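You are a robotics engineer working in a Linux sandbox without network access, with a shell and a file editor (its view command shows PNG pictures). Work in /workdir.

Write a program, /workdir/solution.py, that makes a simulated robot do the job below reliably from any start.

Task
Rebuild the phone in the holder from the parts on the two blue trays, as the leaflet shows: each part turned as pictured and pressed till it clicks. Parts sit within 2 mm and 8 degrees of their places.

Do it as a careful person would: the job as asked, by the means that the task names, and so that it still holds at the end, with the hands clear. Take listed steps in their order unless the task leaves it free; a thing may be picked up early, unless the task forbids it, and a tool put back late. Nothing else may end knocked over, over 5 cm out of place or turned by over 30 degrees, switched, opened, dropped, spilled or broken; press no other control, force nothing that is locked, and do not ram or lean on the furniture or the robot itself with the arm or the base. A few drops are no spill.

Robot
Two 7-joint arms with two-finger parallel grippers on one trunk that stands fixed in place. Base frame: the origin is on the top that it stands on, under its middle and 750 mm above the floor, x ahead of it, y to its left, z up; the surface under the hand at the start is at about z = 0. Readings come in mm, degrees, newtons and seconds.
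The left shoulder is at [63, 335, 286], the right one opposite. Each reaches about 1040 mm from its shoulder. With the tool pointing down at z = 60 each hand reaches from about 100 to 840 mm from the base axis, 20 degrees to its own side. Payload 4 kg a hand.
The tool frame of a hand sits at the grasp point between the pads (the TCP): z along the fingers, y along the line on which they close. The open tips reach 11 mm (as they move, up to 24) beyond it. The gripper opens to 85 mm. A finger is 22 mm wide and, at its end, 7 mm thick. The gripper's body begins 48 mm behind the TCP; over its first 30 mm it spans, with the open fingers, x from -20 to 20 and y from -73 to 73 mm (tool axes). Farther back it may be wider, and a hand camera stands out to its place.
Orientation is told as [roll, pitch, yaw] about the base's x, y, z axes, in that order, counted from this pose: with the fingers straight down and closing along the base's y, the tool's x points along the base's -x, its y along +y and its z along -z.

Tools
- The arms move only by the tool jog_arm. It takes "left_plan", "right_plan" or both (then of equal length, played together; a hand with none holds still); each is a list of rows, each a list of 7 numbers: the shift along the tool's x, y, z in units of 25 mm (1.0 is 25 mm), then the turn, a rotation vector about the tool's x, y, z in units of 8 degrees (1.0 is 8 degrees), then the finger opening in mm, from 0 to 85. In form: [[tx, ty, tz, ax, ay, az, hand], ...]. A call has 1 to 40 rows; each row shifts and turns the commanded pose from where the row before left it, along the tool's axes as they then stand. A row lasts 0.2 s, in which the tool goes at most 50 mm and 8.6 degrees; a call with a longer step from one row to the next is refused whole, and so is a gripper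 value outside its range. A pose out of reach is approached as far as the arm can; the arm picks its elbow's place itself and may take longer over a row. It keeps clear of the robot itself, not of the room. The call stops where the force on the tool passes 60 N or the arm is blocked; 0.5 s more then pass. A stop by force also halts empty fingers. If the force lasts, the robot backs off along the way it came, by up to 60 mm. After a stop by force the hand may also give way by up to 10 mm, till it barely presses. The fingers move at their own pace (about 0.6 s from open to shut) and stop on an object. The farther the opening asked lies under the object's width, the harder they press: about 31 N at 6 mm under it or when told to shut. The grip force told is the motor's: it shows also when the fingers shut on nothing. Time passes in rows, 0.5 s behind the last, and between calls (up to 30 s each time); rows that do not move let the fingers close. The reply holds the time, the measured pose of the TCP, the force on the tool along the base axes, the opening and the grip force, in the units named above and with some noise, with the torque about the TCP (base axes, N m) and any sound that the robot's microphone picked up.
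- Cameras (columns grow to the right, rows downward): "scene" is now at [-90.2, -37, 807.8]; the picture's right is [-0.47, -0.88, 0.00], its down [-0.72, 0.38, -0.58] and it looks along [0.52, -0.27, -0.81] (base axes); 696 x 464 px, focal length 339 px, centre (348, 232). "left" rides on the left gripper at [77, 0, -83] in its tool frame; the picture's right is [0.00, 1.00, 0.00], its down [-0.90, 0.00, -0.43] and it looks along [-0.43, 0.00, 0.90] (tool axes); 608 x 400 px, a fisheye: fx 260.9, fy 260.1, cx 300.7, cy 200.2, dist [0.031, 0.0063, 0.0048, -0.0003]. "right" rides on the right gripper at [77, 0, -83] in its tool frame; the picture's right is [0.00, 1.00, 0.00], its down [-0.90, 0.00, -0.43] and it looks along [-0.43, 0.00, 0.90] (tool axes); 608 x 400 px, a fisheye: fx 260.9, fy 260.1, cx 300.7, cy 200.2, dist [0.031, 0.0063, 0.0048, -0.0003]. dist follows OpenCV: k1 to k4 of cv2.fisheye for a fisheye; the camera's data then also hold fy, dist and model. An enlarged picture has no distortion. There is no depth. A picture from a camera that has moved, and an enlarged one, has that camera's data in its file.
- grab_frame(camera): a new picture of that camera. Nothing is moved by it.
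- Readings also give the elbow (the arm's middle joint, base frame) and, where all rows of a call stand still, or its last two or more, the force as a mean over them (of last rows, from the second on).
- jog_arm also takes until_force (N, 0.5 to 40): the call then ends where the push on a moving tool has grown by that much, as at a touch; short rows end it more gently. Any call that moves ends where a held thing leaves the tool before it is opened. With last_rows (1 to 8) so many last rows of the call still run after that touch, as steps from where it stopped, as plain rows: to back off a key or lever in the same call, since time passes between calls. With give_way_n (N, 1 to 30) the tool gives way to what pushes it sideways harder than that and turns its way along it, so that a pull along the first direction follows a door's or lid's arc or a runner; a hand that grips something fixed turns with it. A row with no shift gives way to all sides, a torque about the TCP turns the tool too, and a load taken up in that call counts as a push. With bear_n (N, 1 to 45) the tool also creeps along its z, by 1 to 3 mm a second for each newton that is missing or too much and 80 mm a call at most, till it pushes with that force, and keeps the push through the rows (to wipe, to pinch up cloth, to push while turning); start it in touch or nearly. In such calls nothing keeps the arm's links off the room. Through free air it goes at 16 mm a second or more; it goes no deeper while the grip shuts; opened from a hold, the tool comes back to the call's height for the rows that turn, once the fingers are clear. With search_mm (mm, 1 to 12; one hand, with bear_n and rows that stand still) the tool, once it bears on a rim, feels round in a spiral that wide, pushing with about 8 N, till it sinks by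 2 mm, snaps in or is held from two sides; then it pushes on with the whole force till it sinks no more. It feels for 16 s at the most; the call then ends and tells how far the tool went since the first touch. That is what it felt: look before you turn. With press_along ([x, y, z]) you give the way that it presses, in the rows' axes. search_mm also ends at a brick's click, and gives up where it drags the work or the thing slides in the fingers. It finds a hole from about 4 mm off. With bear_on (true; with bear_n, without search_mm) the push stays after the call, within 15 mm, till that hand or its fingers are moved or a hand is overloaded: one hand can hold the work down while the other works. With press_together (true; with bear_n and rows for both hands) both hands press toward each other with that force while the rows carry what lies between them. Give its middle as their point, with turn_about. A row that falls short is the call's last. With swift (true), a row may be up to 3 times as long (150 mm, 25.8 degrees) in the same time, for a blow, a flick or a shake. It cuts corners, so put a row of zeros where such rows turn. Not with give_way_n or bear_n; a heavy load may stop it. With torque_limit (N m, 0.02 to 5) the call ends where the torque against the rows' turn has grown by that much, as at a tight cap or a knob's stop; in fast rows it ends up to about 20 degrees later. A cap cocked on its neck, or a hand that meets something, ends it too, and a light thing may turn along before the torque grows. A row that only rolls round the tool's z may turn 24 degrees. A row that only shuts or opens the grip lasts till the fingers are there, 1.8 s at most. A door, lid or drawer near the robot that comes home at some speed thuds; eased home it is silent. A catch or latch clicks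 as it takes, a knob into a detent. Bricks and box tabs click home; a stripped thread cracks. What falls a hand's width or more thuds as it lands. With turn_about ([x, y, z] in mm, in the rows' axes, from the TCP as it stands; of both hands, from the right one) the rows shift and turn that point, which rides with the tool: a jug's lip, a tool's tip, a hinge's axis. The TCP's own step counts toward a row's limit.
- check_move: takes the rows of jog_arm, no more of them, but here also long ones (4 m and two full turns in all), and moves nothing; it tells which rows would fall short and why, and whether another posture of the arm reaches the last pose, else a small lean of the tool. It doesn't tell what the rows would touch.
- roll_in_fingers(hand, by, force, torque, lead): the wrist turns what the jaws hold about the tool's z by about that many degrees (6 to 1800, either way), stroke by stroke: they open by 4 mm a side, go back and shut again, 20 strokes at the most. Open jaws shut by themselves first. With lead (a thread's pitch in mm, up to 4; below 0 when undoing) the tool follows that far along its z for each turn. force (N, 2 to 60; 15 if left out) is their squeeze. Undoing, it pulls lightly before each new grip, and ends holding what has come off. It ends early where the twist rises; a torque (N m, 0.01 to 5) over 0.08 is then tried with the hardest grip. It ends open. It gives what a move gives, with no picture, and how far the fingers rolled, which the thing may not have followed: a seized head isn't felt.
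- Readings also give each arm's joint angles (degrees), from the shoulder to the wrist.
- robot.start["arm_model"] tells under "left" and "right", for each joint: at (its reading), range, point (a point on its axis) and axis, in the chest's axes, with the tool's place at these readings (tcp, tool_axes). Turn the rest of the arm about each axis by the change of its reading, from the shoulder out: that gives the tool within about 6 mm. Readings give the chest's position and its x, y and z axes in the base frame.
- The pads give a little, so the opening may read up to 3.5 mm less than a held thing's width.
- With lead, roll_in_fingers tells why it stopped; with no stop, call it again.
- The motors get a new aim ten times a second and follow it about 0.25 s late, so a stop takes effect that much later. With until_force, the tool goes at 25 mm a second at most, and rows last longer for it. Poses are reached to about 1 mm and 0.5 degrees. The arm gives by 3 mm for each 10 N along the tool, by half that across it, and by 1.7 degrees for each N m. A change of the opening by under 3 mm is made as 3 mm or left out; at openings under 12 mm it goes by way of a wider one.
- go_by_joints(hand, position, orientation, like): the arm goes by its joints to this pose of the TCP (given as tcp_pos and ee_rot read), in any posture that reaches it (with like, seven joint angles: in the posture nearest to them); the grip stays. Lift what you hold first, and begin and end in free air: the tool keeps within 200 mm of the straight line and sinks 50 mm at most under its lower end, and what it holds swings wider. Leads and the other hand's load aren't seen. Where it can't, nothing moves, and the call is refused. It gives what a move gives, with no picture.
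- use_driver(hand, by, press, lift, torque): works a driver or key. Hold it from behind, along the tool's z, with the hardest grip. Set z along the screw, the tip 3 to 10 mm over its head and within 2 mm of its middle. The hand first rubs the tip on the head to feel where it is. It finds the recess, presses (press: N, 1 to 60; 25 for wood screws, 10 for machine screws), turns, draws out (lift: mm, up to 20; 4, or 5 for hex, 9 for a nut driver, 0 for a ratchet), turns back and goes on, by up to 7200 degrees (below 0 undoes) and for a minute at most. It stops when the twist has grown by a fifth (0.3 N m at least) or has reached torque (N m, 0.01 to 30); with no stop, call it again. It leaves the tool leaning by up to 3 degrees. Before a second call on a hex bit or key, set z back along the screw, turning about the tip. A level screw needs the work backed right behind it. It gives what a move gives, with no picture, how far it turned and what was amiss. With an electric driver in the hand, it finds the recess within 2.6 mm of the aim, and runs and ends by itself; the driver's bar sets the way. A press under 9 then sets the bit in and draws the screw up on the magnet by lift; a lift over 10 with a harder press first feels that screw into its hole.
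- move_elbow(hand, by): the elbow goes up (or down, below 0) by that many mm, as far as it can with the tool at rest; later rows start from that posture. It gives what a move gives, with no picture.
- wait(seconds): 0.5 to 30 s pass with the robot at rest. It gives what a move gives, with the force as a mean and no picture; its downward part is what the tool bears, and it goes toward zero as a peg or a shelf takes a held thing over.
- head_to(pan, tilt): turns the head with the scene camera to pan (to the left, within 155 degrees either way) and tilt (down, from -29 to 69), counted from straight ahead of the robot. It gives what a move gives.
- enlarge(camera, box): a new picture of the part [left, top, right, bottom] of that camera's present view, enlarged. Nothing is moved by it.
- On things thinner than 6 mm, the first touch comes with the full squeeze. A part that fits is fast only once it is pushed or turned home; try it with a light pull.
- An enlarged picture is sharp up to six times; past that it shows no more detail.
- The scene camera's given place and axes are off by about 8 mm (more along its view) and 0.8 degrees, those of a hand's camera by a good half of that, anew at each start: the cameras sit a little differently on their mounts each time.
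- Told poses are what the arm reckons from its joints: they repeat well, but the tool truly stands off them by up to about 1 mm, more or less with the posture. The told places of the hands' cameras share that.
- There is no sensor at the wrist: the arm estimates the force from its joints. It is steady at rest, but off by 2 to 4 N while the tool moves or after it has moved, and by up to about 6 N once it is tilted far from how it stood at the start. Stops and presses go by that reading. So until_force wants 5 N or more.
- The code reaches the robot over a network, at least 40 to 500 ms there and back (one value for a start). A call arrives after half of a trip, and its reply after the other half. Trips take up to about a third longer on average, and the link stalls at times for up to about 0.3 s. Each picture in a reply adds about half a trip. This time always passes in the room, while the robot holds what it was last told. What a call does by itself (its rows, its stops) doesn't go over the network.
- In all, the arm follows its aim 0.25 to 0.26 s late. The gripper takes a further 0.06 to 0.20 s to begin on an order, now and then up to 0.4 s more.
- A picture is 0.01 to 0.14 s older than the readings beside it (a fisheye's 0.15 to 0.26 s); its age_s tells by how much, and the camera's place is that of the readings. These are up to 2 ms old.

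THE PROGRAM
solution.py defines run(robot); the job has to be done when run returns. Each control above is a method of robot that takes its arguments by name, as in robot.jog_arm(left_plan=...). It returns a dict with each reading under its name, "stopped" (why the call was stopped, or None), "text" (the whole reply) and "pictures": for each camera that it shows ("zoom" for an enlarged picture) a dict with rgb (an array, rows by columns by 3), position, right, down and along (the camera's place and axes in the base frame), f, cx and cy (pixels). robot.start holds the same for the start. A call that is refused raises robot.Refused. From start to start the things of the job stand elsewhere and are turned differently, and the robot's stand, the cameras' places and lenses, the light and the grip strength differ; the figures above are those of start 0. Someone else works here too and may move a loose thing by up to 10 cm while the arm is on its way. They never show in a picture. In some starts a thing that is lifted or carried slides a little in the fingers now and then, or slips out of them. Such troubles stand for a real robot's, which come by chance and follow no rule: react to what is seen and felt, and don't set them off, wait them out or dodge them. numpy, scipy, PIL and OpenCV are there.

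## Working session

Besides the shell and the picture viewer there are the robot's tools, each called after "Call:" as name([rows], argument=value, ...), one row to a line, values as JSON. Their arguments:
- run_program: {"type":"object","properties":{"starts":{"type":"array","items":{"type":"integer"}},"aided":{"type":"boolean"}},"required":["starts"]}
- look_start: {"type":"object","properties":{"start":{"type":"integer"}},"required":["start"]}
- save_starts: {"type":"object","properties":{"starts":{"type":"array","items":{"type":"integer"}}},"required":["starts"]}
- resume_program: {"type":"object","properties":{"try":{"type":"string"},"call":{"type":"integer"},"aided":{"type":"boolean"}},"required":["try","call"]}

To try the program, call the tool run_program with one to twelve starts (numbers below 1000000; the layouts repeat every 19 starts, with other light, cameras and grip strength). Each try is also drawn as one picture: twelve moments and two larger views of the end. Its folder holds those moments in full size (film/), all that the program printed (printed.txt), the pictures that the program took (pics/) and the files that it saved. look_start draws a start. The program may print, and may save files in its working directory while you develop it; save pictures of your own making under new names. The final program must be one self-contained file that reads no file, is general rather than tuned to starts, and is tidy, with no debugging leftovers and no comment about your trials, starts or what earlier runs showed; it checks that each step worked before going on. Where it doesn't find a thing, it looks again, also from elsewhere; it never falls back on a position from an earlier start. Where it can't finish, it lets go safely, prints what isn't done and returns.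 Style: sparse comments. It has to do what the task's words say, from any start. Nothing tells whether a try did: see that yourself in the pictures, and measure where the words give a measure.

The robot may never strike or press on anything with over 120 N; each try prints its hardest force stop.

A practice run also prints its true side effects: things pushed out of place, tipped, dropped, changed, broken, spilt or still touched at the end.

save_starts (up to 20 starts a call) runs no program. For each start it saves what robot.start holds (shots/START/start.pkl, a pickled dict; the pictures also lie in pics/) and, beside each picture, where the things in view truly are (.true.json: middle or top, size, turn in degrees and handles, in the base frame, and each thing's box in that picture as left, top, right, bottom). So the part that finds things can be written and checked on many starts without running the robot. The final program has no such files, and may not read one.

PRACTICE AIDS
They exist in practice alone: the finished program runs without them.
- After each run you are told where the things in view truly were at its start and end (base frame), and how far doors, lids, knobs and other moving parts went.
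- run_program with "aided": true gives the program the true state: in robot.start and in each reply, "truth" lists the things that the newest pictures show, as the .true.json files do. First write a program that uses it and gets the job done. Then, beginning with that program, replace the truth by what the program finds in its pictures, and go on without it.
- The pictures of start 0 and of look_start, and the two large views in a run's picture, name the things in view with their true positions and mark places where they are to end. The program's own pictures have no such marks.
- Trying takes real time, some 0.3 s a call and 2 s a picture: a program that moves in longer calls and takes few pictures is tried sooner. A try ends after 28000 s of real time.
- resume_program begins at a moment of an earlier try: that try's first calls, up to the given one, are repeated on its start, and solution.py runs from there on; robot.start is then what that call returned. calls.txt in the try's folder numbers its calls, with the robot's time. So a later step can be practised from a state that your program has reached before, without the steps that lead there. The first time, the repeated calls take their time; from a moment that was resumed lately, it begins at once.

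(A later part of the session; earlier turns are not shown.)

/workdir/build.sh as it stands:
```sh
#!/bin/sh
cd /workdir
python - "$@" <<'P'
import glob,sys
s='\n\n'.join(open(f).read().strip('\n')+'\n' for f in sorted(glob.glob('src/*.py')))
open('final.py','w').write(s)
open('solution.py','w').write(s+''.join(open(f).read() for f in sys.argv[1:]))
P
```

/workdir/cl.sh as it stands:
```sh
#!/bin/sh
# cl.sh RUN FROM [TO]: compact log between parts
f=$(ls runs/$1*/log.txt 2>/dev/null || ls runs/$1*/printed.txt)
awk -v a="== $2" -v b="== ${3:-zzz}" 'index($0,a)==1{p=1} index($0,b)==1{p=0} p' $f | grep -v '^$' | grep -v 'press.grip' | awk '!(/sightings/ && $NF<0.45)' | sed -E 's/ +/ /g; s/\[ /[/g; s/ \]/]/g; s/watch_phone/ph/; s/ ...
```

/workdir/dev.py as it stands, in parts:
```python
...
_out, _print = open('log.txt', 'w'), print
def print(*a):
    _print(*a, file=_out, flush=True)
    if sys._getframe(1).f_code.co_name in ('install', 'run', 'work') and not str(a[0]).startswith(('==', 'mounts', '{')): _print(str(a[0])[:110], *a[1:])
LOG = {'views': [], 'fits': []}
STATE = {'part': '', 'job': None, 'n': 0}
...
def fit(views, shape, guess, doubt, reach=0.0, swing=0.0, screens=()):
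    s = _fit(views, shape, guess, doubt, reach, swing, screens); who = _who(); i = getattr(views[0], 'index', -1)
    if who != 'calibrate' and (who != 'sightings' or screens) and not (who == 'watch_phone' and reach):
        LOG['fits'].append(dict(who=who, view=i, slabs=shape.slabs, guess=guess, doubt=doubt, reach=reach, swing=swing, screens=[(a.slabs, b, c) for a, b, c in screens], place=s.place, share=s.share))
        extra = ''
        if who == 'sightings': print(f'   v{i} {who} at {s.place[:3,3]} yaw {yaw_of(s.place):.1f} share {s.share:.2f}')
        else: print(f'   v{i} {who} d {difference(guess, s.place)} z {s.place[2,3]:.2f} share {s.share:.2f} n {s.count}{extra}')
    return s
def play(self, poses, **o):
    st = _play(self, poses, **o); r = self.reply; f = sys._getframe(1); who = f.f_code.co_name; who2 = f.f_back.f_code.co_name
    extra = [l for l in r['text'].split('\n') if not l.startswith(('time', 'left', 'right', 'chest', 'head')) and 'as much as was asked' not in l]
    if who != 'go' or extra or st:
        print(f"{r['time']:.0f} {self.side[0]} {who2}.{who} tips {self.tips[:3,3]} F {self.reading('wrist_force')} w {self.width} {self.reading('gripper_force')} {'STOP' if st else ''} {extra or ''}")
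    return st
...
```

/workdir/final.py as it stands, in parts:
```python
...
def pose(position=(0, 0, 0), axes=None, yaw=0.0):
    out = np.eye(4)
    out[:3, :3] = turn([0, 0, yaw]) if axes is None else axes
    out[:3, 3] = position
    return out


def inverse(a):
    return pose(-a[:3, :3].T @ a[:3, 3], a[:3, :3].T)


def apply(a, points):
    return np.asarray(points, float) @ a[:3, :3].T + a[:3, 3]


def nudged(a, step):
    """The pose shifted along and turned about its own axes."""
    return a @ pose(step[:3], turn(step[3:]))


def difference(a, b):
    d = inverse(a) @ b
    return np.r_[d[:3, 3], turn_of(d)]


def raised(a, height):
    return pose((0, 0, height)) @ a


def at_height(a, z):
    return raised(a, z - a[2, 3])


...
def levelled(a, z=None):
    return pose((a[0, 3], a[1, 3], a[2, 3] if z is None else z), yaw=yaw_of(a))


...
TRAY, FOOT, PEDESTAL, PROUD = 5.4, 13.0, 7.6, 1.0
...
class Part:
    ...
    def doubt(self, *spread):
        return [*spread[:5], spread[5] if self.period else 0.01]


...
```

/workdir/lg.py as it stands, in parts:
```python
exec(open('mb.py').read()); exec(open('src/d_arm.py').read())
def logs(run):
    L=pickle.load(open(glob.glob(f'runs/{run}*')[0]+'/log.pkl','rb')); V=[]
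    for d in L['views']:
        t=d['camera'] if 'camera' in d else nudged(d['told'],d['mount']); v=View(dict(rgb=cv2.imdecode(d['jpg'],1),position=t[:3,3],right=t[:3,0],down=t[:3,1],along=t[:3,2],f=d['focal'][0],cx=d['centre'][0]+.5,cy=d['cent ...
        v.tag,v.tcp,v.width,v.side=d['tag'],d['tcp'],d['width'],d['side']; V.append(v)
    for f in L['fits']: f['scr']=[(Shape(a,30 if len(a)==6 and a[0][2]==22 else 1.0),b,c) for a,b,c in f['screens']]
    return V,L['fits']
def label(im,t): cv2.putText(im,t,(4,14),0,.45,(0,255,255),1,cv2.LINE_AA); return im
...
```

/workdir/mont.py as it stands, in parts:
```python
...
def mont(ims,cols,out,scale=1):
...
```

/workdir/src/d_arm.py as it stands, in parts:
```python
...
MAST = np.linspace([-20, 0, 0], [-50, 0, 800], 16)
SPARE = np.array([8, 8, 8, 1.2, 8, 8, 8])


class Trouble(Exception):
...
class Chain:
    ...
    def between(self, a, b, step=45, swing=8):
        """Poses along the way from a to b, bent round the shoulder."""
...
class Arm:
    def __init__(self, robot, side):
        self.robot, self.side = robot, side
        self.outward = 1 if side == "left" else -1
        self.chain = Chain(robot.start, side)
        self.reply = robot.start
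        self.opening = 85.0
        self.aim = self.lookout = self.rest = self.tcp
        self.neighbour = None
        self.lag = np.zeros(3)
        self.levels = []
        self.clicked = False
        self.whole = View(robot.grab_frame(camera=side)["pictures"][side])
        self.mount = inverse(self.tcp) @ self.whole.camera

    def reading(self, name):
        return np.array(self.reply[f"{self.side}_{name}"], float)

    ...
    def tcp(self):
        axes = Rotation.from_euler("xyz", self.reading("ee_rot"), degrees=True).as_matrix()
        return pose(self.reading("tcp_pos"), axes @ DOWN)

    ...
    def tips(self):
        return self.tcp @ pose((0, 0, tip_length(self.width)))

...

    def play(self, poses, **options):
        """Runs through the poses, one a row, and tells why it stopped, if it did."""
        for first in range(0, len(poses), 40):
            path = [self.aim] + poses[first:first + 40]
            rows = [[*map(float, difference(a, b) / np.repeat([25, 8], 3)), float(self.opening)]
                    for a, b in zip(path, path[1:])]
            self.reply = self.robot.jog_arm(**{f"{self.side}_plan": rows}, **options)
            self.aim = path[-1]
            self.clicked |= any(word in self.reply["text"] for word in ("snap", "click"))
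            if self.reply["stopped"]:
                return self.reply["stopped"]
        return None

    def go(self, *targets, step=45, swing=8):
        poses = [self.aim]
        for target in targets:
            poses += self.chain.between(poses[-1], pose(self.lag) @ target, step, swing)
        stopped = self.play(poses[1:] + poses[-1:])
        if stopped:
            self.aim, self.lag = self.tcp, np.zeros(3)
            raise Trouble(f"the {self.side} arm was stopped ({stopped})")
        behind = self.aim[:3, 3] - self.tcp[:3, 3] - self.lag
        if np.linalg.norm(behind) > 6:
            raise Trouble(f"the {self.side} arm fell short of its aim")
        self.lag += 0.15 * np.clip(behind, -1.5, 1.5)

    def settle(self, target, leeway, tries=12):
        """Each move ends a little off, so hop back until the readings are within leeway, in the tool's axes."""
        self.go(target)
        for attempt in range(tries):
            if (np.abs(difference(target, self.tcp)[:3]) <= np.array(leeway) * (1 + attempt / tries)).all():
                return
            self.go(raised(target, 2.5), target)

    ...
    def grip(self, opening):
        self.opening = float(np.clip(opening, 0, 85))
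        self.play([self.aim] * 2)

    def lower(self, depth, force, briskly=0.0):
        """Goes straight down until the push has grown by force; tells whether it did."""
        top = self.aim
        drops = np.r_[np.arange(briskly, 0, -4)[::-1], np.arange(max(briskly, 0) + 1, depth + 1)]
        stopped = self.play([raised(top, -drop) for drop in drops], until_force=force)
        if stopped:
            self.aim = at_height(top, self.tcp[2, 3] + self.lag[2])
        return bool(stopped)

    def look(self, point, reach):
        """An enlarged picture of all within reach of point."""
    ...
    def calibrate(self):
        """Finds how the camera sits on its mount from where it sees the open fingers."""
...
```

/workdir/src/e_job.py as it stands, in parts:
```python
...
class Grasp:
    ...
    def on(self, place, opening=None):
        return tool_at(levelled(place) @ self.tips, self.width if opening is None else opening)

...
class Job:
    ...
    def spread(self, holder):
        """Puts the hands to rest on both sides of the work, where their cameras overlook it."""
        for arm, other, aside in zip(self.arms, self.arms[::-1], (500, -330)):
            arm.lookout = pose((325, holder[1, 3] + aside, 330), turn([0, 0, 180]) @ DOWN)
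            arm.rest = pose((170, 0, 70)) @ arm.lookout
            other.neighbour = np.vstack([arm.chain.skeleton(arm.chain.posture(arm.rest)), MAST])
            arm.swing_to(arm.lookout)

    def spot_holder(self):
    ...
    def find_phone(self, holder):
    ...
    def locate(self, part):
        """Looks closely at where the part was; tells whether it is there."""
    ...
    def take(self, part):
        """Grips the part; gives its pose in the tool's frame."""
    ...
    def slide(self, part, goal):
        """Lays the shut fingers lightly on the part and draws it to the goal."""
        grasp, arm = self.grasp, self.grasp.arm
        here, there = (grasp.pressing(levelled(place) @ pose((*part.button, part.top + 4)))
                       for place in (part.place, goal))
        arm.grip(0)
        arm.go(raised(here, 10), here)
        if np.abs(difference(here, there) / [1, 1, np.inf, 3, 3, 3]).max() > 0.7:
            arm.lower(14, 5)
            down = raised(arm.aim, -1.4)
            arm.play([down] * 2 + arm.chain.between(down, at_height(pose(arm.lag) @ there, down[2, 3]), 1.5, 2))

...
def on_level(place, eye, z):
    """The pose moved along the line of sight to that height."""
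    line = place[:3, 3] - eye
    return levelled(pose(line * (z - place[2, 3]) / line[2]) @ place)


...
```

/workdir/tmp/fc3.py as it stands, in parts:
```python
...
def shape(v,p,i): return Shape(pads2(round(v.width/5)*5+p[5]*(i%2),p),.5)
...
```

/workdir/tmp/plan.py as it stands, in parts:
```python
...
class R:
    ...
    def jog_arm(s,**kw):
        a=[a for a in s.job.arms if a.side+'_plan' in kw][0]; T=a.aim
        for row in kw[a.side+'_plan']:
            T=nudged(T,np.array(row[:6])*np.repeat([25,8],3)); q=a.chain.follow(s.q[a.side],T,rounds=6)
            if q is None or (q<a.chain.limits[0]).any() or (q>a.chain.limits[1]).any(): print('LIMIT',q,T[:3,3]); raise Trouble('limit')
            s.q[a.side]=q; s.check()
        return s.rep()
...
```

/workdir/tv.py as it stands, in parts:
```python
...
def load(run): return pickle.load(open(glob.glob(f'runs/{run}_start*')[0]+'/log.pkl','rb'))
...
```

```bash
cd /workdir && ./cl.sh 026_start40 "main board" | head -50; echo ------; ./cl.sh 026_start41 "slim" | head -40
```

```text
== main board
 grasp ('left', 0, 90, 52, 'main board') [61. 43. 3. 89. -2. 48. -52.]
 v20 s [327.83 -115.93 12.31] yaw -95.3 s0.75
 v20 s [327.78 -115.97 12.5] yaw 84.6 s0.48
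 v20 s [339.78 -97.02 12.57] yaw 84.6 s0.45
220 l take.lower tips [326.74 -115.27 4.69] F [-0.4 0.6 3.] w 59.6 0.0 STOP 
 v21 take d [-0.19 -0.38 0.42 0.35 -0.21 -0.2] z 12.71 s0.78 n 914
224 l take.grip tips [326.74 -115.27 11.28] F [0.3 0.7 0.4] w 52.0 18.4 
 v22 lay d [0.18 -1.52 -0.7 -1.58 2.28 0.76] z 30.08 s0.63 n 810
 v22 ph d [-0.07 0.09 -0.45 0.36 0.17 -0.04] z -1.10 s0.64 n 2215
 v23 lay d [0.16 -1.5 -0.67 -1.53 2.38 0.7] z 23.52 s0.61 n 809
 v23 ph d [-0.05 -0. -0.5 0.28 0.13 -0.01] z -1.15 s0.63 n 2261
235 l lay.lower tips [329.04 50.67 19.38] F [1.2 1. 1.3] w 52.0 18.0 STOP 
238 l lay.lower tips [331.14 49.87 19.88] F [1.4 1.3 1.] w 52.0 17.5 STOP 
241 l lay.lower tips [331.74 49.97 19.78] F [0.7 0.6 1.] w 52.0 17.2 STOP 
243 l lay.grip tips [331.74 49.97 20.59] F [0.9 0.3 0.1] w 56.0 0.0 
 v24 s [331.55 49.93 19.43] yaw -91.3 s0.48
 v24 ph d [-0.09 0.06 -0.51 0.35 0.23 -0.02] z -1.16 s0.65 n 2375
 v24 locate d [0.01 0.87 0.16 5.38 -0.36 0.32] z 19.61 s0.63 n 914
 v24 locate d [0.14 0.31 1.07 1.25 1.88 -1.23] z 19.03 s0.46 n 914
 OFF True [0.27 3.63 -1.13] level -0.64
249 l slide.grip tips [327.94 50.08 55.36] F [1.4 -0.7 0.3] w 0.0 25.9 
252 l slide.lower tips [332.14 51.78 24.46] F [0.3 0.2 1.3] w 0.0 21.9 STOP 
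254 l press.slide tips [328.66 52.04 23.86] F [1.3 -0.9 4.5] w 0.0 22.4 
257 l press.lower tips [328.54 52.24 23.76] F [0.3 -0.5 3.6] w 0.0 22.3 STOP 
260 l press.lower tips [328.34 52.54 23.66] F [-0.6 -0.6 4.1] w 0.0 22.3 STOP 
264 l press.lower tips [328.13 52.8 23.26] F [-1.7 1.3 4.9] w 0.0 22.0 STOP 
 v25 s [331.68 49.59 20.51] yaw -91.5 s0.56
 v25 ph d [-0.05 0.11 -0.44 0.39 0.12 -0.02] z -1.09 s0.69 n 2361
 v25 locate d [-0.09 0.09 0.2 -0.16 1.24 -0.46] z 20.71 s0.60 n 914
 v25 locate d [0.81 -0.88 -0.5 1.86 0.29 -0.56] z 17.46 s0.40 n 914
 OFF True [0.43 2.31 -2.04] level -0.64
271 l slide.grip tips [331.86 50.2 55.06] F [0. 0.9 -0.4] w 0.0 25.8 
275 l slide.lower tips [330.8 51.8 24.26] F [0.7 1.6 2.] w 0.0 21.6 STOP 
276 l press.slide tips [328.83 52.16 23.76] F [2.4 0.7 2.2] w 0.0 22.0 
279 l press.lower tips [328.41 52.76 23.66] F [1. 1.1 1.] w 0.0 21.6 STOP 
282 l press.lower tips [328.47 53. 23.56] F [-0.2 0.6 1.7] w 0.0 21.7 STOP 
286 l press.lower tips [328.51 53.04 23.56] F [-0.4 0.4 3.] w 0.0 22.0 STOP 
 v26 s [335.48 49.36 20.18] yaw -91.6 s0.46
 v26 ph d [-0.06 0.14 -0.43 0.4 0.12 -0.02] z -1.07 s0.69 n 2257
 v26 locate d [-0.08 0.29 0.73 1.55 0.87 -0.55] z 20.92 s0.49 n 914
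 v26 locate d [0.6 -0.14 0.71 2.34 1.3 -1.22] z 18.67 s0.41 n 914
 OFF False [0.37 2.61 -2.12] level -0.64
SEARCH
SEARCH
SEARCH
dev stop
times [116, 164, 208]
------
== slim battery
 grasp ('right', -6, 90, 39, 'slim battery') [-40. 26. -0. 124. 11. 32. 60.]
 v50 s [289.98 -564.78 11.66] yaw -59.8 s0.75
 v50 s [290.67 -564.13 13.17] yaw 119.9 s0.58
436 r take.lower tips [291.47 -564.08 5.91] F [-0.5 -1.9 0.2] w 46.4 0.0 STOP 
 v51 take d [0.23 0.32 -0.44 -0.69 -0.05 -0.12] z 11.92 s0.73 n 654
439 r take.grip tips [292.98 -563.61 14.58] F [-0.3 -1.1 -0.8] w 40.0 17.7 
442 r lay.go tips [303.32 -409.53 34.07] F [-1.1 -1.7 -1.4] w 34.8 0.2 STOP ['stopped in row 6 (right hand): the held thing left the tool']
slim battery: the right arm was stopped (stopped in row 6 (right hand): the held thing left the tool); trying again
SEARCH
 v55 s [311.32 -450.75 3.57] yaw -77.2 s0.65
 v55 s [309.37 -451.25 3.97] yaw 102.7 s0.60
468 r take.lower tips [314.35 -449.91 1.33] F [-0.2 -0.7 -0.7] w 45.9 0.0 STOP 
 v56 take d [-0.12 -0.05 -0.3 -0.03 -0.39 -0.17] z 3.27 s0.59 n 654
472 r take.grip tips [314.93 -449.92 6.45] F [-1.4 -0.8 2.3] w 35.6 0.4 
slim battery: the fingers missed the slim battery; trying again
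dev stop
times [110, 141, 177, 215, 249, 298, 332, 382, 417]
```

```bash
cd /workdir && ./cl.sh 026_start43 "board cover" | head -30; echo ------; ./cl.sh 026_start44 "flex" | head -60
```

```text
== board cover
 grasp ('right', 0, -90, 51, 'board cover') [48. 24. -6. 130. 6. 25. 121.]
 v65 s [243.02 -80.87 12.66] yaw 90.6 s0.85
 v65 s [243.35 -59.33 11.63] yaw 90.5 s0.47
612 r take.lower tips [243.07 -80.5 5.11] F [-0.5 0.3 1.2] w 58.4 0.2 STOP 
 v66 take d [-0.15 0.07 0.2 -0.19 -0.04 -0.03] z 12.91 s0.91 n 712
620 r take.grip tips [243.37 -80.95 14.83] F [0.2 0.2 0.8] w 51.2 20.4 
622 r lay.go tips [291.8 -4.46 32.21] F [-0.7 0.9 0.3] w 47.7 0.3 STOP ['stopped in row 4 (right hand): the held thing left the tool']
board cover: the right arm was stopped (stopped in row 4 (right hand): the held thing left the tool); trying again
SEARCH
SEARCH
dev stop
times [111, 148, 187, 238, 292, 338, 379, 422, 466, 516, 554, 603]
------
== flex strip
 grasp ('left', 0, 90, 12, 'flex strip') [66. 54. -7. 63. 6. 63. -69.]
 v56 s [251.13 -249.53 12.5] yaw 85.2 s0.90
495 l take.lower tips [272.73 -252.93 4.75] F [1. 0.4 0.6] w 19.4 0.8 STOP 
 v57 take d [0.25 0.16 0.1 0.26 0.01 0.01] z 12.45 s0.92 n 402
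506 l take.grip tips [273.82 -251.87 12.51] F [0.7 0.1 0.3] w 12.5 15.9 
 v58 lay d [0.27 -0.22 0.85 0.63 -7.71 0.32] z 29.90 s0.76 n 216
 v58 ph d [0.04 0.11 -0.25 0.49 -0.05 0.1] z -0.89 s0.56 n 922
 v59 lay d [0.25 -0.19 0.85 0.68 -7.31 0.35] z 24.41 s0.73 n 216
 v59 ph d [-0.02 0.13 0.13 0.14 0.09 -0.02] z -0.51 s0.58 n 992
515 l lay.lower tips [306.13 -46.28 21.91] F [1.6 1.5 -0.3] w 12.5 15.4 STOP 
518 l lay.lower tips [307.93 -44.08 22.21] F [1. 0.3 0.] w 12.5 15.6 STOP 
521 l lay.lower tips [309.23 -42.38 22.21] F [2.1 0.2 0.] w 12.5 15.4 STOP 
522 l lay.grip tips [309.27 -42.48 22.16] F [2.1 -0.4 -0.8] w 16.3 0.1 
 v60 s [288.7 -42.72 20.78] yaw 89.7 s0.69
 v60 s [271.21 -28.1 18.35] yaw 90.0 s0.72
 v60 ph d [-0.02 0.06 0.07 0.15 0.07 -0.01] z -0.58 s0.58 n 1887
 v60 locate d [-0.1 1.58 2.3 1.37 -0.18 0.2] z 23.12 s0.79 n 402
 v60 locate d [-0.81 -1. -0.76 -1.29 0.19 -0.46] z 19.20 s0.49 n 390
 OFF True [-3.26 3.96 -0.23] level -0.64
528 l take.lower tips [311.17 -43.27 22.17] F [0.8 -1.7 -0.3] w 19.8 0.1 STOP 
 v61 take d [0.12 -0.66 -0.43 0.83 0.01 -0.36] z 19.72 s0.76 n 402
532 l take.grip tips [311.21 -43.43 22.64] F [0.7 -0.5 0.7] w 6.8 0.1 
flex strip: the fingers missed the flex strip; trying again
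 v62 s [286.32 -43.38 18.05] yaw 89.5 s0.73
 v62 s [276.16 -27.93 18.12] yaw 87.7 s0.46
 v62 ph d [-0.05 0.15 0.16 0.17 0.17 -0.02] z -0.48 s0.57 n 1937
 v62 locate d [0.02 -0.04 -0.04 0.01 -0.33 0.02] z 18.01 s0.71 n 368
 v62 locate d [0.84 -0.64 0.42 0.39 -0.23 -0.5] z 20.38 s0.51 n 402
 OFF True [-2.86 3.86 -0.5] level -0.64
538 l take.lower tips [310.47 -43.63 22.13] F [0.2 0. -0.1] w 18.6 0.0 STOP 
 v63 take d [-0.49 -0.86 -0.26 -0.73 0.21 -0.1] z 19.90 s0.60 n 402
542 l take.grip tips [309.91 -43.07 22.62] F [2.5 -0.3 0.4] w 8.0 0.0 
flex strip: the fingers missed the flex strip; trying again
 v64 s [288.71 -42.6 21.49] yaw 89.9 s0.77
 v64 ph d [-0.04 0.07 0.07 0.09 0.16 -0.02] z -0.58 s0.57 n 1903
 v64 locate d [0.01 0.65 0.91 0.65 -0.91 0.05] z 22.42 s0.80 n 402
 v64 locate d [-0.84 -2.12 -1.6 -0.77 -0.13 -0.24] z 18.36 s0.52 n 402
 OFF True [-3.29 3.82 -0.06] level -0.64
549 l take.lower tips [310.37 -43.57 22.35] F [0.9 -1.9 -0.4] w 19.4 0.3 STOP 
 v65 take d [0.07 -0.12 0.24 1.03 -0.17 -0.08] z 20.39 s0.76 n 402
555 l take.grip tips [310.47 -43.23 22.42] F [0.1 -1.7 0.4] w 8.0 0.1 
flex strip: the fingers missed the flex strip; trying again
dev stop
times [100, 143, 188, 244, 286, 318, 358, 404, 438, 474]
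```

```bash
cd /workdir && python lg.py 026_start40 3 21 22 23 23p 24 26p
```

```text
(no output)
```

View /workdir/tmp/a.png

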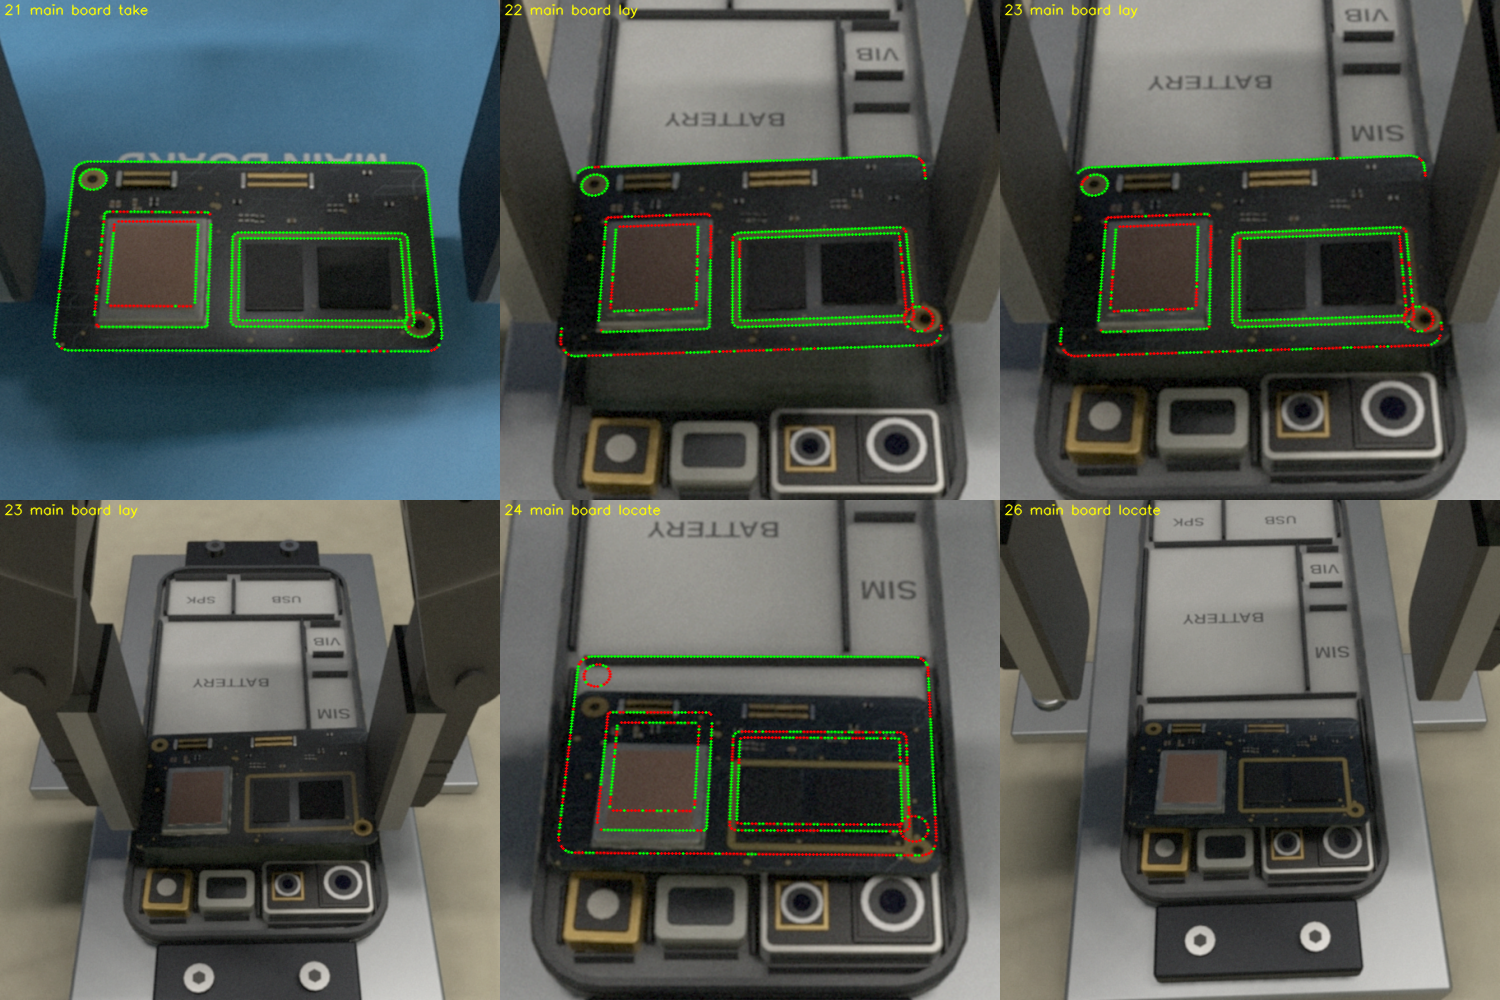

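```bash
cd /workdir && ls runs/026_start40; sed -n '108,135p' runs/026_start40/calls.txt | cut -c1-260; grep -n "as much as" -r runs/0*/printed.txt | head -3 | cut -c1-400
```

```text
calls.txt
film
film.png
log.pkl
log.txt
pics
printed.txt
solution.py
108 219.6 s jog_arm
109 220.8 s jog_arm
110 221.1 s enlarge
111 222.6 s jog_arm
112 224.3 s jog_arm
113 225.8 s jog_arm
114 227.9 s jog_arm
115 228.2 s enlarge
116 230.2 s jog_arm
117 230.5 s enlarge
118 232.6 s jog_arm
119 234.8 s jog_arm
120 236.0 s jog_arm
121 237.8 s jog_arm
122 239.0 s jog_arm
123 241.2 s jog_arm
124 242.6 s jog_arm
125 244.4 s jog_arm
126 245.7 s jog_arm
127 246.0 s enlarge
128 249.2 s jog_arm
129 250.6 s jog_arm
130 252.5 s jog_arm
131 254.3 s jog_arm
132 256.8 s jog_arm
133 260.1 s jog_arm
134 264.4 s jog_arm
135 265.6 s jog_arm
runs/007_start11/printed.txt:46:[0, 0, -25] 49.4 right [149.7, -30.2, 24.0] [0.2, 0.1, -0.1] F [0.3, 1.8, 1.8] w 0.0 26.3 stopped in row 9 (right hand): the force on the tool changed by as much as was asked; the commanded pose now lies on the row's line, as far along as the tool got ["stopped in row 9 (right hand): the force on the tool changed by as much as was asked; the commanded pose now lies 
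runs/007_start11/printed.txt:53:[0, 0, -25] 59.4 right [150.4, -30.8, 24.3] [-0.2, 0.2, -0.1] F [0.5, 1.6, -0.4] w 14.8 0.0 stopped in row 8 (right hand): the force on the tool changed by as much as was asked; the commanded pose now lies on the row's line, as far along as the tool got ["stopped in row 8 (right hand): the force on the tool changed by as much as was asked; the commanded pose now lie
runs/007_start11/printed.txt:60:[0, 0, -25] 69.4 right [149.8, -30.3, 23.8] [-0.2, 0.2, -0.1] F [-0.2, -1.0, 1.5] w 30.0 0.0 stopped in row 8 (right hand): the force on the tool changed by as much as was asked; the commanded pose now lies on the row's line, as far along as the tool got ["stopped in row 8 (right hand): the force on the tool changed by as much as was asked; the commanded pose now li
```

```bash
cd /workdir && cat exp.py
python - <<'P'
import json
t=json.load(open('/workdir/shots/13/pics/000_scene.true.json'))
for x in t['things']: print({k:v for k,v in x.items() if k!='box'})
P
```

```text
def _run(robot):
    job = Job(robot); job.prepare(); STATE['job'] = job
    P = {p.name: p for p in job.todo}
    spots = [(415, -70), (415, 0), (415, 60), (470, 60), (470, -70), (470, 0)]
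    for name, (sx, sy) in zip(('main board', 'shield can', 'charging board', 'sim reader', 'flex strip', 'vibration motor'), spots):
        part = P[name]; STATE['part'] = name; print('==', name); home = None
        try:
            job.locate(part); g, arm = job.grasp, job.grasp.arm; home = part.place
            held = job.take(part); goal = pose((sx, job.phone[1, 3] + sy, 0), yaw=-90)
            arm.go(raised(arm.aim, 20)); arm.go(g.on(raised(goal, 33))); arm.lower(40, 6, 26); arm.grip(g.width + 6); arm.go(raised(arm.aim, 15))
            part.place = goal; job.locate(part); g, arm = job.grasp, job.grasp.arm
            want = nudged(levelled(part.place), [5, 3, 0, 0, 0, 10]); job.slide(part, want); arm.go(raised(arm.aim, 15))
            job.locate(part); print('  DRAG miss', difference(want, part.place))
            for pre in (0, 1.5):
                g, arm = job.grasp, job.grasp.arm
                part.place = levelled(part.place, 0); ast = g.on(part.place, g.width + 5); arm.opening = g.width + 5
                arm.go(raised(ast, 8)); arm.lower(16, 6); z = arm.tips[2, 3]
                dz = (tip_length(g.width) - tip_length(arm.opening))
                arm.play([raised(arm.aim, 2)] * 2 + [raised(arm.aim, -pre + dz)] * 2)
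                arm.grip(g.width - 3); p0 = levelled(part.place, z); held = inverse(arm.tcp) @ p0
                arm.go(raised(arm.aim, 10), step=5)
                v = arm.look(apply(arm.tcp @ held, [0, 0, part.top]), part.shape.radius + 12)
                s = fit([v], part.shape, arm.tcp @ held, part.doubt(.4, .4, 1.2, 3, 3, 2), 3, 4 if part.period else 0, [arm.screen])
                print('  FLAT', pre, 'w', arm.width, arm.reading('gripper_force'), round(s.share, 2))
                arm.go(pose((60, 0, 0)) @ arm.aim, arm.aim, step=30); print('  after carry', arm.width, arm.reading('gripper_force'))
                arm.lower(16, 6); arm.grip(g.width + 6); arm.go(raised(arm.aim, 15)); job.locate(part)
        except Trouble as t: print(name, t); _let(job)
{'name': 'rear camera', 'centre': [243.0, 179.0, 16.0], 'size': [24.0, 13.0, 6.0], 'yaw': -66.0, 'tilt': 0, 'foot_top_z': [13.0, 19.0]}
{'name': 'earpiece', 'centre': [267.0, 122.0, 15.0], 'size': [12.0, 9.0, 5.0], 'yaw': -66.0, 'tilt': 0, 'foot_top_z': [13.0, 18.0]}
{'name': 'front camera', 'centre': [291.0, 67.0, 16.0], 'size': [10.0, 10.0, 5.0], 'yaw': -66.0, 'tilt': 0, 'foot_top_z': [13.0, 18.0]}
{'name': 'main board', 'centre': [286.0, -211.0, 15.0], 'size': [52.0, 32.0, 4.0], 'yaw': -72.0, 'tilt': 0, 'foot_top_z': [13.0, 17.0]}
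{'name': 'shield can', 'centre': [191.0, 157.0, 14.0], 'size': [24.0, 15.0, 2.0], 'yaw': -66.0, 'tilt': 0, 'foot_top_z': [13.0, 15.0]}
{'name': 'charging board', 'centre': [214.0, 99.0, 16.0], 'size': [30.0, 20.0, 5.0], 'yaw': -66.0, 'tilt': 0, 'foot_top_z': [13.0, 18.0]}
{'name': 'loudspeaker', 'centre': [240.0, 45.0, 16.0], 'size': [18.0, 17.0, 5.0], 'yaw': -66.0, 'tilt': 0, 'foot_top_z': [13.0, 18.0]}
{'name': 'sim reader', 'centre': [140.0, 134.0, 15.0], 'size': [12.0, 26.0, 3.0], 'yaw': -66.0, 'tilt': 0, 'foot_top_z': [13.0, 16.0]}
{'name': 'vibration motor', 'centre': [165.0, 77.0, 15.0], 'size': [11.0, 11.0, 4.0], 'yaw': -66.0, 'tilt': 0, 'foot_top_z': [13.0, 17.0]}
{'name': 'slim battery', 'centre': [316.0, -283.0, 16.0], 'size': [40.0, 50.0, 5.0], 'yaw': -72.0, 'tilt': 0, 'foot_top_z': [13.0, 18.0]}
{'name': 'flex strip', 'centre': [230.0, -311.0, 15.0], 'size': [12.0, 67.0, 4.0], 'yaw': -72.0, 'tilt': 0, 'foot_top_z': [13.0, 17.0]}
{'name': 'board cover', 'centre': [206.0, -237.0, 15.0], 'size': [51.0, 31.0, 5.0], 'yaw': -72.0, 'tilt': 0, 'foot_top_z': [13.0, 18.0]}
{'name': 'port bracket', 'centre': [189.0, 22.0, 15.0], 'size': [30.0, 11.0, 5.0], 'yaw': -66.0, 'tilt': 0, 'foot_top_z': [13.0, 18.0]}
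{'name': 'teal back cover', 'centre': [299.0, -373.0, 16.0], 'size': [60.0, 128.0, 6.0], 'yaw': -72.0, 'tilt': 0, 'foot_top_z': [13.0, 19.0]}
{'name': 'phone leaflet', 'centre': [562.0, -73.0, 133.0], 'size': [420.0, 193.0, 265.0], 'yaw': -88.0, 'tilt': 0, 'foot_top_z': [0.0, 265.0]}
{'name': 'small blue kitting tray', 'centre': [214.0, 99.0, 8.0], 'size': [190.0, 186.0, 17.0], 'yaw': -66.0, 'tilt': 0, 'foot_top_z': [0.0, 17.0]}
```

View /workdir/runs/026_start43/film.png

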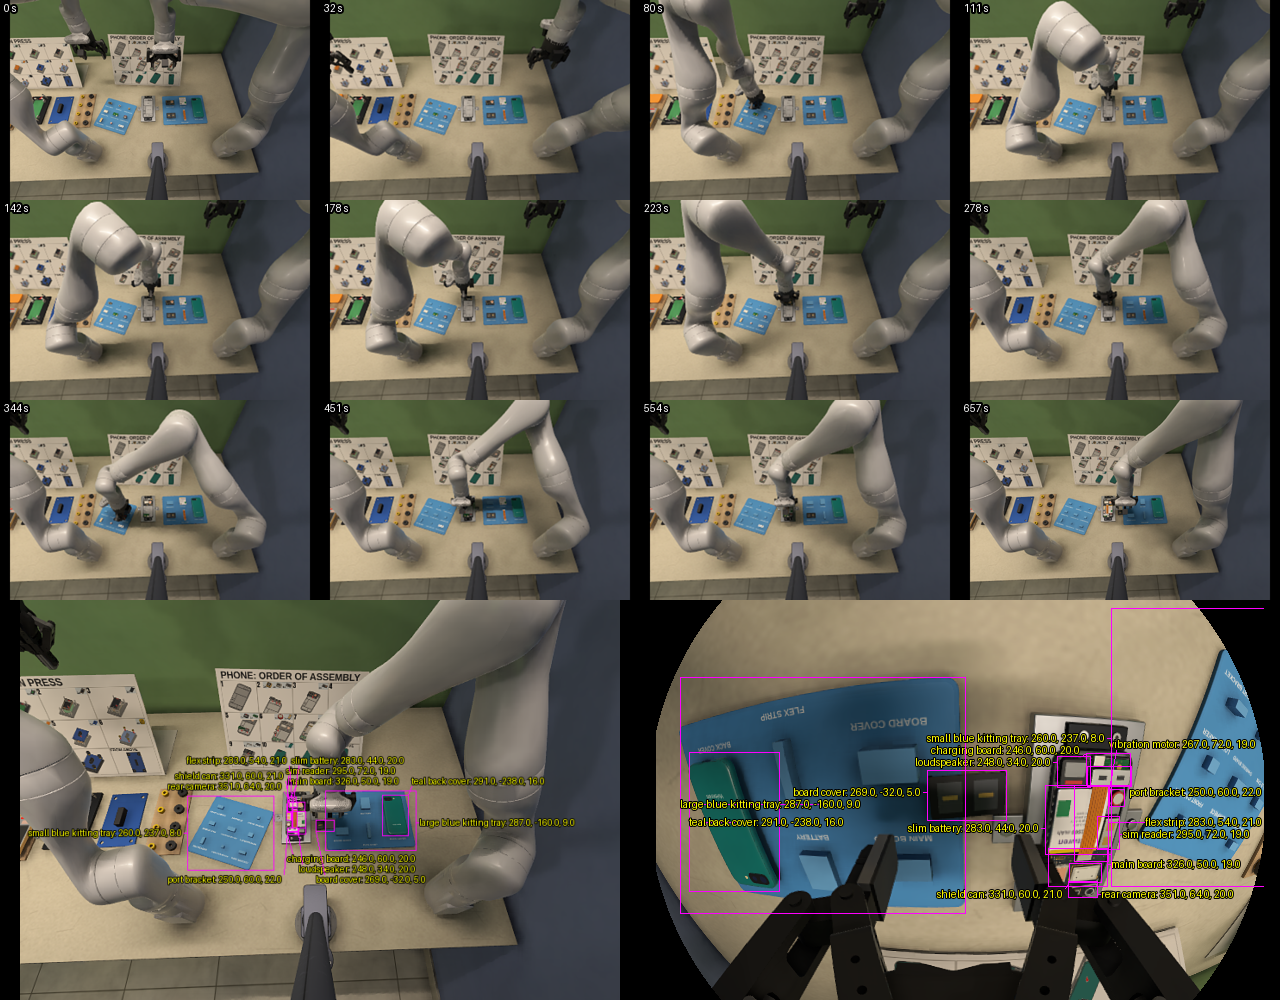

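```bash
cd /workdir && cat > tmp/ft.py <<'P'
exec(open('lg.py').read().split("if __name__")[0])
V,F=logs('026_start43')
ims=[]
for i in [k for k,v in enumerate(V) if 'take' in v.tag and any(n in v.tag for n in('earpiece','vibration','shield'))][:3]:
    v=V[i]; im=v.rgb[::-1,::-1,::-1]
    ims.append(label(np.ascontiguousarray((255*(cv2.resize(im,(500,500),interpolation=cv2.INTER_CUBIC)/255.)**.5).astype(np.uint8)),f'{i} {v.tag}'))
mont(ims,3,'tmp/a.png')
P
python tmp/ft.py
```

```text
(no output)
```

View /workdir/tmp/a.png

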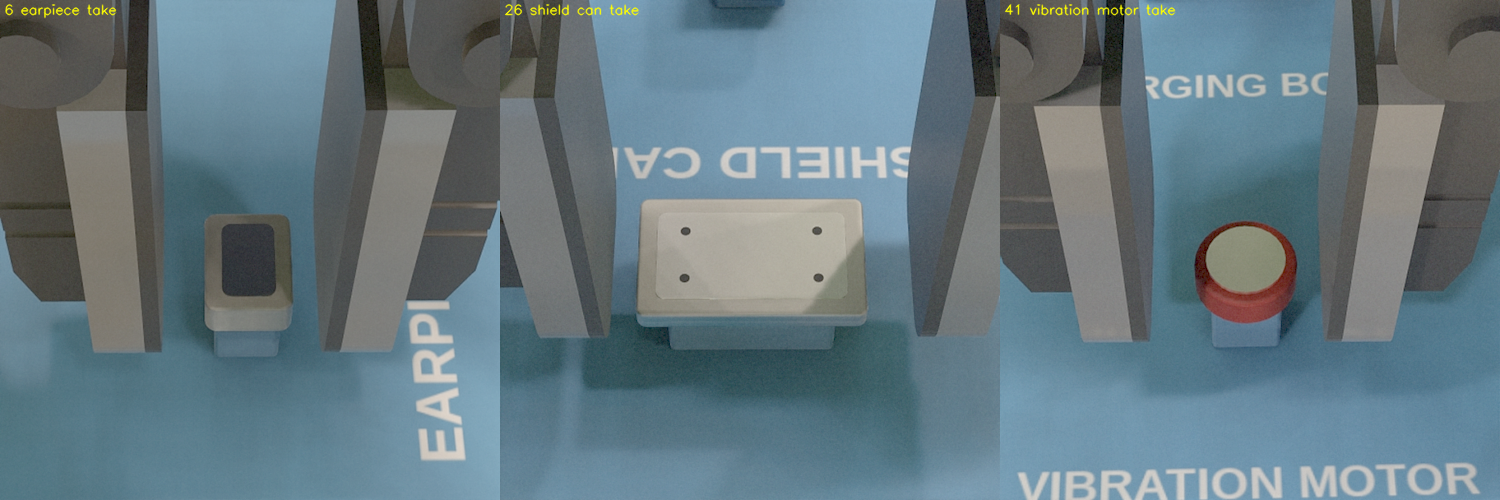

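```bash
cd /workdir && python - <<'P'
s=open('src/d_arm.py').read()
s=s.replace("""SPARE = np.array([8, 8, 8, 1.2, 8, 8, 8])
""","""SPARE = np.array([8, 8, 8, 1.2, 8, 8, 8])
LANDING = np.diag(np.repeat([0.3, 0.15], 3) ** 2)
""")
s=s.replace("""        self.aim = self.lookout = self.rest = self.tcp
        self.neighbour = None
        self.lag = np.zeros(3)
""","""        self.lookout = self.rest = self.tcp
        self.start_afresh()
        self.neighbour = None
""")
a=s.index("    def play(self"); b=s.index("    def settle(self")
s=s[:a]+'''    def start_afresh(self):
        """Rows count from the robot's commanded pose, which isn't told: sent is its estimate, spread the doubt."""
        self.aim = self.sent = self.tcp
        self.spread = LANDING

    def play(self, poses, **options):
        """Runs through the poses, one a row, and tells why it stopped, if it did."""
        for first in range(0, len(poses), 40):
            path = [self.sent] + poses[first:first + 40]
            rows = [[*map(float, difference(a, b) / np.repeat([25, 8], 3)), float(self.opening)]
                    for a, b in zip(path, path[1:])]
            self.reply = self.robot.jog_arm(**{f"{self.side}_plan": rows}, **options)
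            back = inverse(path[-1]) @ self.sent
            carry = np.kron(np.eye(2), back[:3, :3])
            carry[:3, 3:] = np.radians(np.cross(back[:3, 3], back[:3, :3].T).T)
            self.spread = carry @ self.spread @ carry.T + LANDING / 30
            self.aim = self.sent = path[-1]
            self.clicked |= any(word in self.reply["text"] for word in ("snap", "click"))
            if self.reply["stopped"]:
                return self.reply["stopped"]
        return None

    def go(self, *targets, step=45, swing=8):
        poses = [self.aim]
        for target in targets:
            poses += self.chain.between(poses[-1], target, step, swing)
        stopped = self.play(poses[1:] + poses[-1:])
        if stopped:
            self.start_afresh()
            raise Trouble(f"the {self.side} arm was stopped ({stopped})")
        miss = difference(self.sent, self.tcp)
        if np.linalg.norm(miss[:3]) > 6:
            raise Trouble(f"the {self.side} arm fell short of its aim")
        gain = self.spread @ np.linalg.inv(self.spread + LANDING)
        self.sent = nudged(self.sent, gain @ np.clip(miss, -1.5, 1.5))
        self.spread = self.spread - gain @ self.spread

'''+s[b:]
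s=s.replace("        self.aim, self.lag = self.tcp, np.zeros(3)\n        if self.reply","        self.start_afresh()\n        if self.reply")
s=s.replace("self.play([self.aim] * 2)","self.play([self.sent] * 2)")
s=s.replace("self.aim = at_height(top, self.tcp[2, 3] + self.lag[2])","self.aim = self.sent = at_height(top, self.tcp[2, 3])")
open('src/d_arm.py','w').write(s)
s=open('src/e_job.py').read()
s=s.replace("at_height(pose(arm.lag) @ there, down[2, 3])","at_height(there, down[2, 3])")
open('src/e_job.py','w').write(s)
s=open('dev.py').read()
s=s.replace("    extra = [l for l","    if who == 'go' and not st: LOG.setdefault('miss', []).append((self.side, who2, difference(self.sent, self.tcp), np.sqrt(np.diag(self.spread)), len(poses)))\n    extra = [l for l")
open('dev.py','w').write(s)
P
grep -n "lag" src/*.py
cat > exp.py <<'E'
def quick(robot):
    job = Job(robot); STATE['job'] = job
    holder = job.spot_holder(); job.spread(holder)
    for arm in job.arms: arm.go(arm.lookout); arm.calibrate()
    job.phone = job.find_phone(holder)
    T = {t['name']: t for t in robot.start['truth']} if isinstance(robot.start['truth'], list) else None
    for p in job.todo:
        if p.name in T: p.place = pose((*T[p.name]['centre'][:2], FOOT), yaw=T[p.name]['yaw'])
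    return job, {p.name: p for p in job.todo}
def _run(robot):
    job, P = quick(robot)
    part = P['main board']; STATE['part'] = part.name
    job.locate(part); g, arm = job.grasp, job.grasp.arm
    held = job.take(part); goal = pose((410, -160, 0), yaw=-90)
    arm.go(raised(arm.aim, 20)); arm.go(g.on(raised(goal, 33))); arm.lower(44, 6, 26); arm.grip(g.width + 6); arm.go(raised(arm.aim, 15))
    part.place = goal
    def trial(tag, grips, gap, pre, closes, **opt):
        part.grips = grips; job.grasp = None; job.locate(part); g, arm = job.grasp, job.grasp.arm
        part.place = levelled(part.place, 0); arm.opening = g.width + 7; ast = g.on(part.place, arm.opening)
        arm.go(raised(ast, 8)); arm.lower(18, 6); z = arm.tips[2, 3]
        arm.go(raised(arm.aim, 3))
        view = arm.look(apply(part.place, [0, 0, part.top]), part.shape.radius + 12)
        seen = fit([view], part.shape, levelled(part.place, z), part.doubt(3, 3, 0.2, 0.5, 0.5, 3), 2.5, 3, [arm.screen])
        part.place = on_level(seen.place, view.camera[:3, 3], z)
        t = g.on(raised(part.place, -part.bite))
        arm.settle(raised(t, 3), (1, .4, 1)); arm.grip(g.width + gap)
        arm.play([raised(t, -pre)] * 3)
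        for c in closes:
            arm.opening = max(0, g.width + c); arm.play([arm.sent] * 3, **opt)
        w0 = arm.width, arm.reading('gripper_force'); held = inverse(arm.tcp) @ part.place
        try:
            arm.play([raised(arm.aim, h) for h in (2, 5, 10, 10)]); w1 = arm.width, arm.reading('gripper_force')
            if arm.reply['stopped']: arm.start_afresh()
            arm.go(pose((0, 40, 0)) @ arm.aim, arm.aim, step=15)
        except Trouble as e: print(e)
        _print(tag, 'closed', w0, 'lifted', w1, 'carried', arm.width, arm.reading('gripper_force'))
        arm.lower(18, 6); arm.grip(g.width + 8); arm.go(raised(arm.aim, 15))
    X, Y = (("x", 52, 0),), (("y", 32, -8),)
    trial('slow x', X, 2, 0.3, [-1])
    trial('slow x pre', X, 2, 3, [-1])
    trial('fast x pre', X, 7, 3, [-4])
    trial('slow y', Y, 2, 0.3, [-1])
    trial('slow y pre', Y, 2, 3, [-1])
    trial('slow y pre6', Y, 2, 6, [-1, -4])
    trial('fast y pre', Y, 7, 3, [-4])
E
./build.sh dev.py exp.py
```

```text
(no output)
```

Call:
run_program(starts=[13], aided=true)

```text
start 13: the program ran to its end; ended at 253 s after 143 calls; force stops 0; side effects: none; picture: runs/027_start13/film.png
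truly, at the start (base frame, mm): rear camera middle [243.0, 179.0, 16.0], turned -66.0 degrees; earpiece middle [267.0, 122.0, 15.0], turned -66.0 degrees; front camera middle [291.0, 67.0, 16.0], turned -66.0 degrees; main board middle [286.0, -211.0, 15.0], turned -72.0 degrees; shield can middle [191.0, 157.0, 14.0], turned -66.0 degrees; charging board middle [214.0, 99.0, 16.0], turned -66.0 degrees; loudspeaker middle [240.0, 45.0, 16.0], turned -66.0 degrees; sim reader middle [140.0, 134.0, 15.0], turned -66.0 degrees; vibration motor middle [165.0, 77.0, 15.0], turned -66.0 degrees; slim battery middle [316.0, -283.0, 16.0], turned -72.0 degrees; flex strip middle [230.0, -311.0, 15.0], turned -72.0 degrees; board cover middle [206.0, -237.0, 15.0], turned -72.0 degrees; port bracket middle [189.0, 22.0, 15.0], turned -66.0 degrees; teal back cover middle [299.0, -373.0, 16.0], turned -72.0 degrees; phone leaflet middle [562.0, -73.0, 133.0], turned -88.0 degrees; small blue kitting tray middle [214.0, 99.0, 8.0], turned -66.0 degrees
truly, at the end (base frame, mm): rear camera middle [243.0, 179.0, 16.0], turned -66.0 degrees; earpiece middle [267.0, 122.0, 15.0], turned -66.0 degrees; front camera middle [291.0, 67.0, 16.0], turned -66.0 degrees; main board middle [411.0, -159.0, 2.0], turned -90.0 degrees; shield can middle [191.0, 157.0, 14.0], turned -66.0 degrees; charging board middle [214.0, 99.0, 16.0], turned -66.0 degrees; loudspeaker middle [240.0, 45.0, 16.0], turned -66.0 degrees; sim reader middle [140.0, 134.0, 15.0], turned -66.0 degrees; vibration motor middle [165.0, 77.0, 15.0], turned -66.0 degrees; slim battery middle [316.0, -283.0, 16.0], turned -72.0 degrees; flex strip middle [230.0, -311.0, 15.0], turned -72.0 degrees; board cover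 middle [206.0, -237.0, 15.0], turned -72.0 degrees; port bracket middle [189.0, 22.0, 15.0], turned -66.0 degrees; teal back cover middle [299.0, -373.0, 16.0], turned -72.0 degrees; phone leaflet middle [562.0, -73.0, 133.0], turned -88.0 degrees; large blue kitting tray middle [271.0, -301.0, 9.0], turned -72.0 degrees
slow x closed (51.6, array(0.7)) lifted (51.3, array(0.1)) carried 51.3 0.2
slow x pre closed (48.4, array(4.)) lifted (51.3, array(0.)) carried 51.3 0.0
fast x pre closed (48.1, array(1.)) lifted (48.1, array(0.1)) carried 48.1 0.0
slow y closed (31.3, array(1.7)) lifted (31.3, array(0.1)) carried 30.7 0.0
slow y pre closed (29.6, array(3.5)) lifted (31.6, array(0.1)) carried 31.6 0.0
slow y pre6 closed (26.1, array(1.9)) lifted (25.5, array(0.)) carried 28.4 0.1
fast y pre closed (28.7, array(1.5)) lifted (28.4, array(0.1)) carried 28.4 0.1
times None
```

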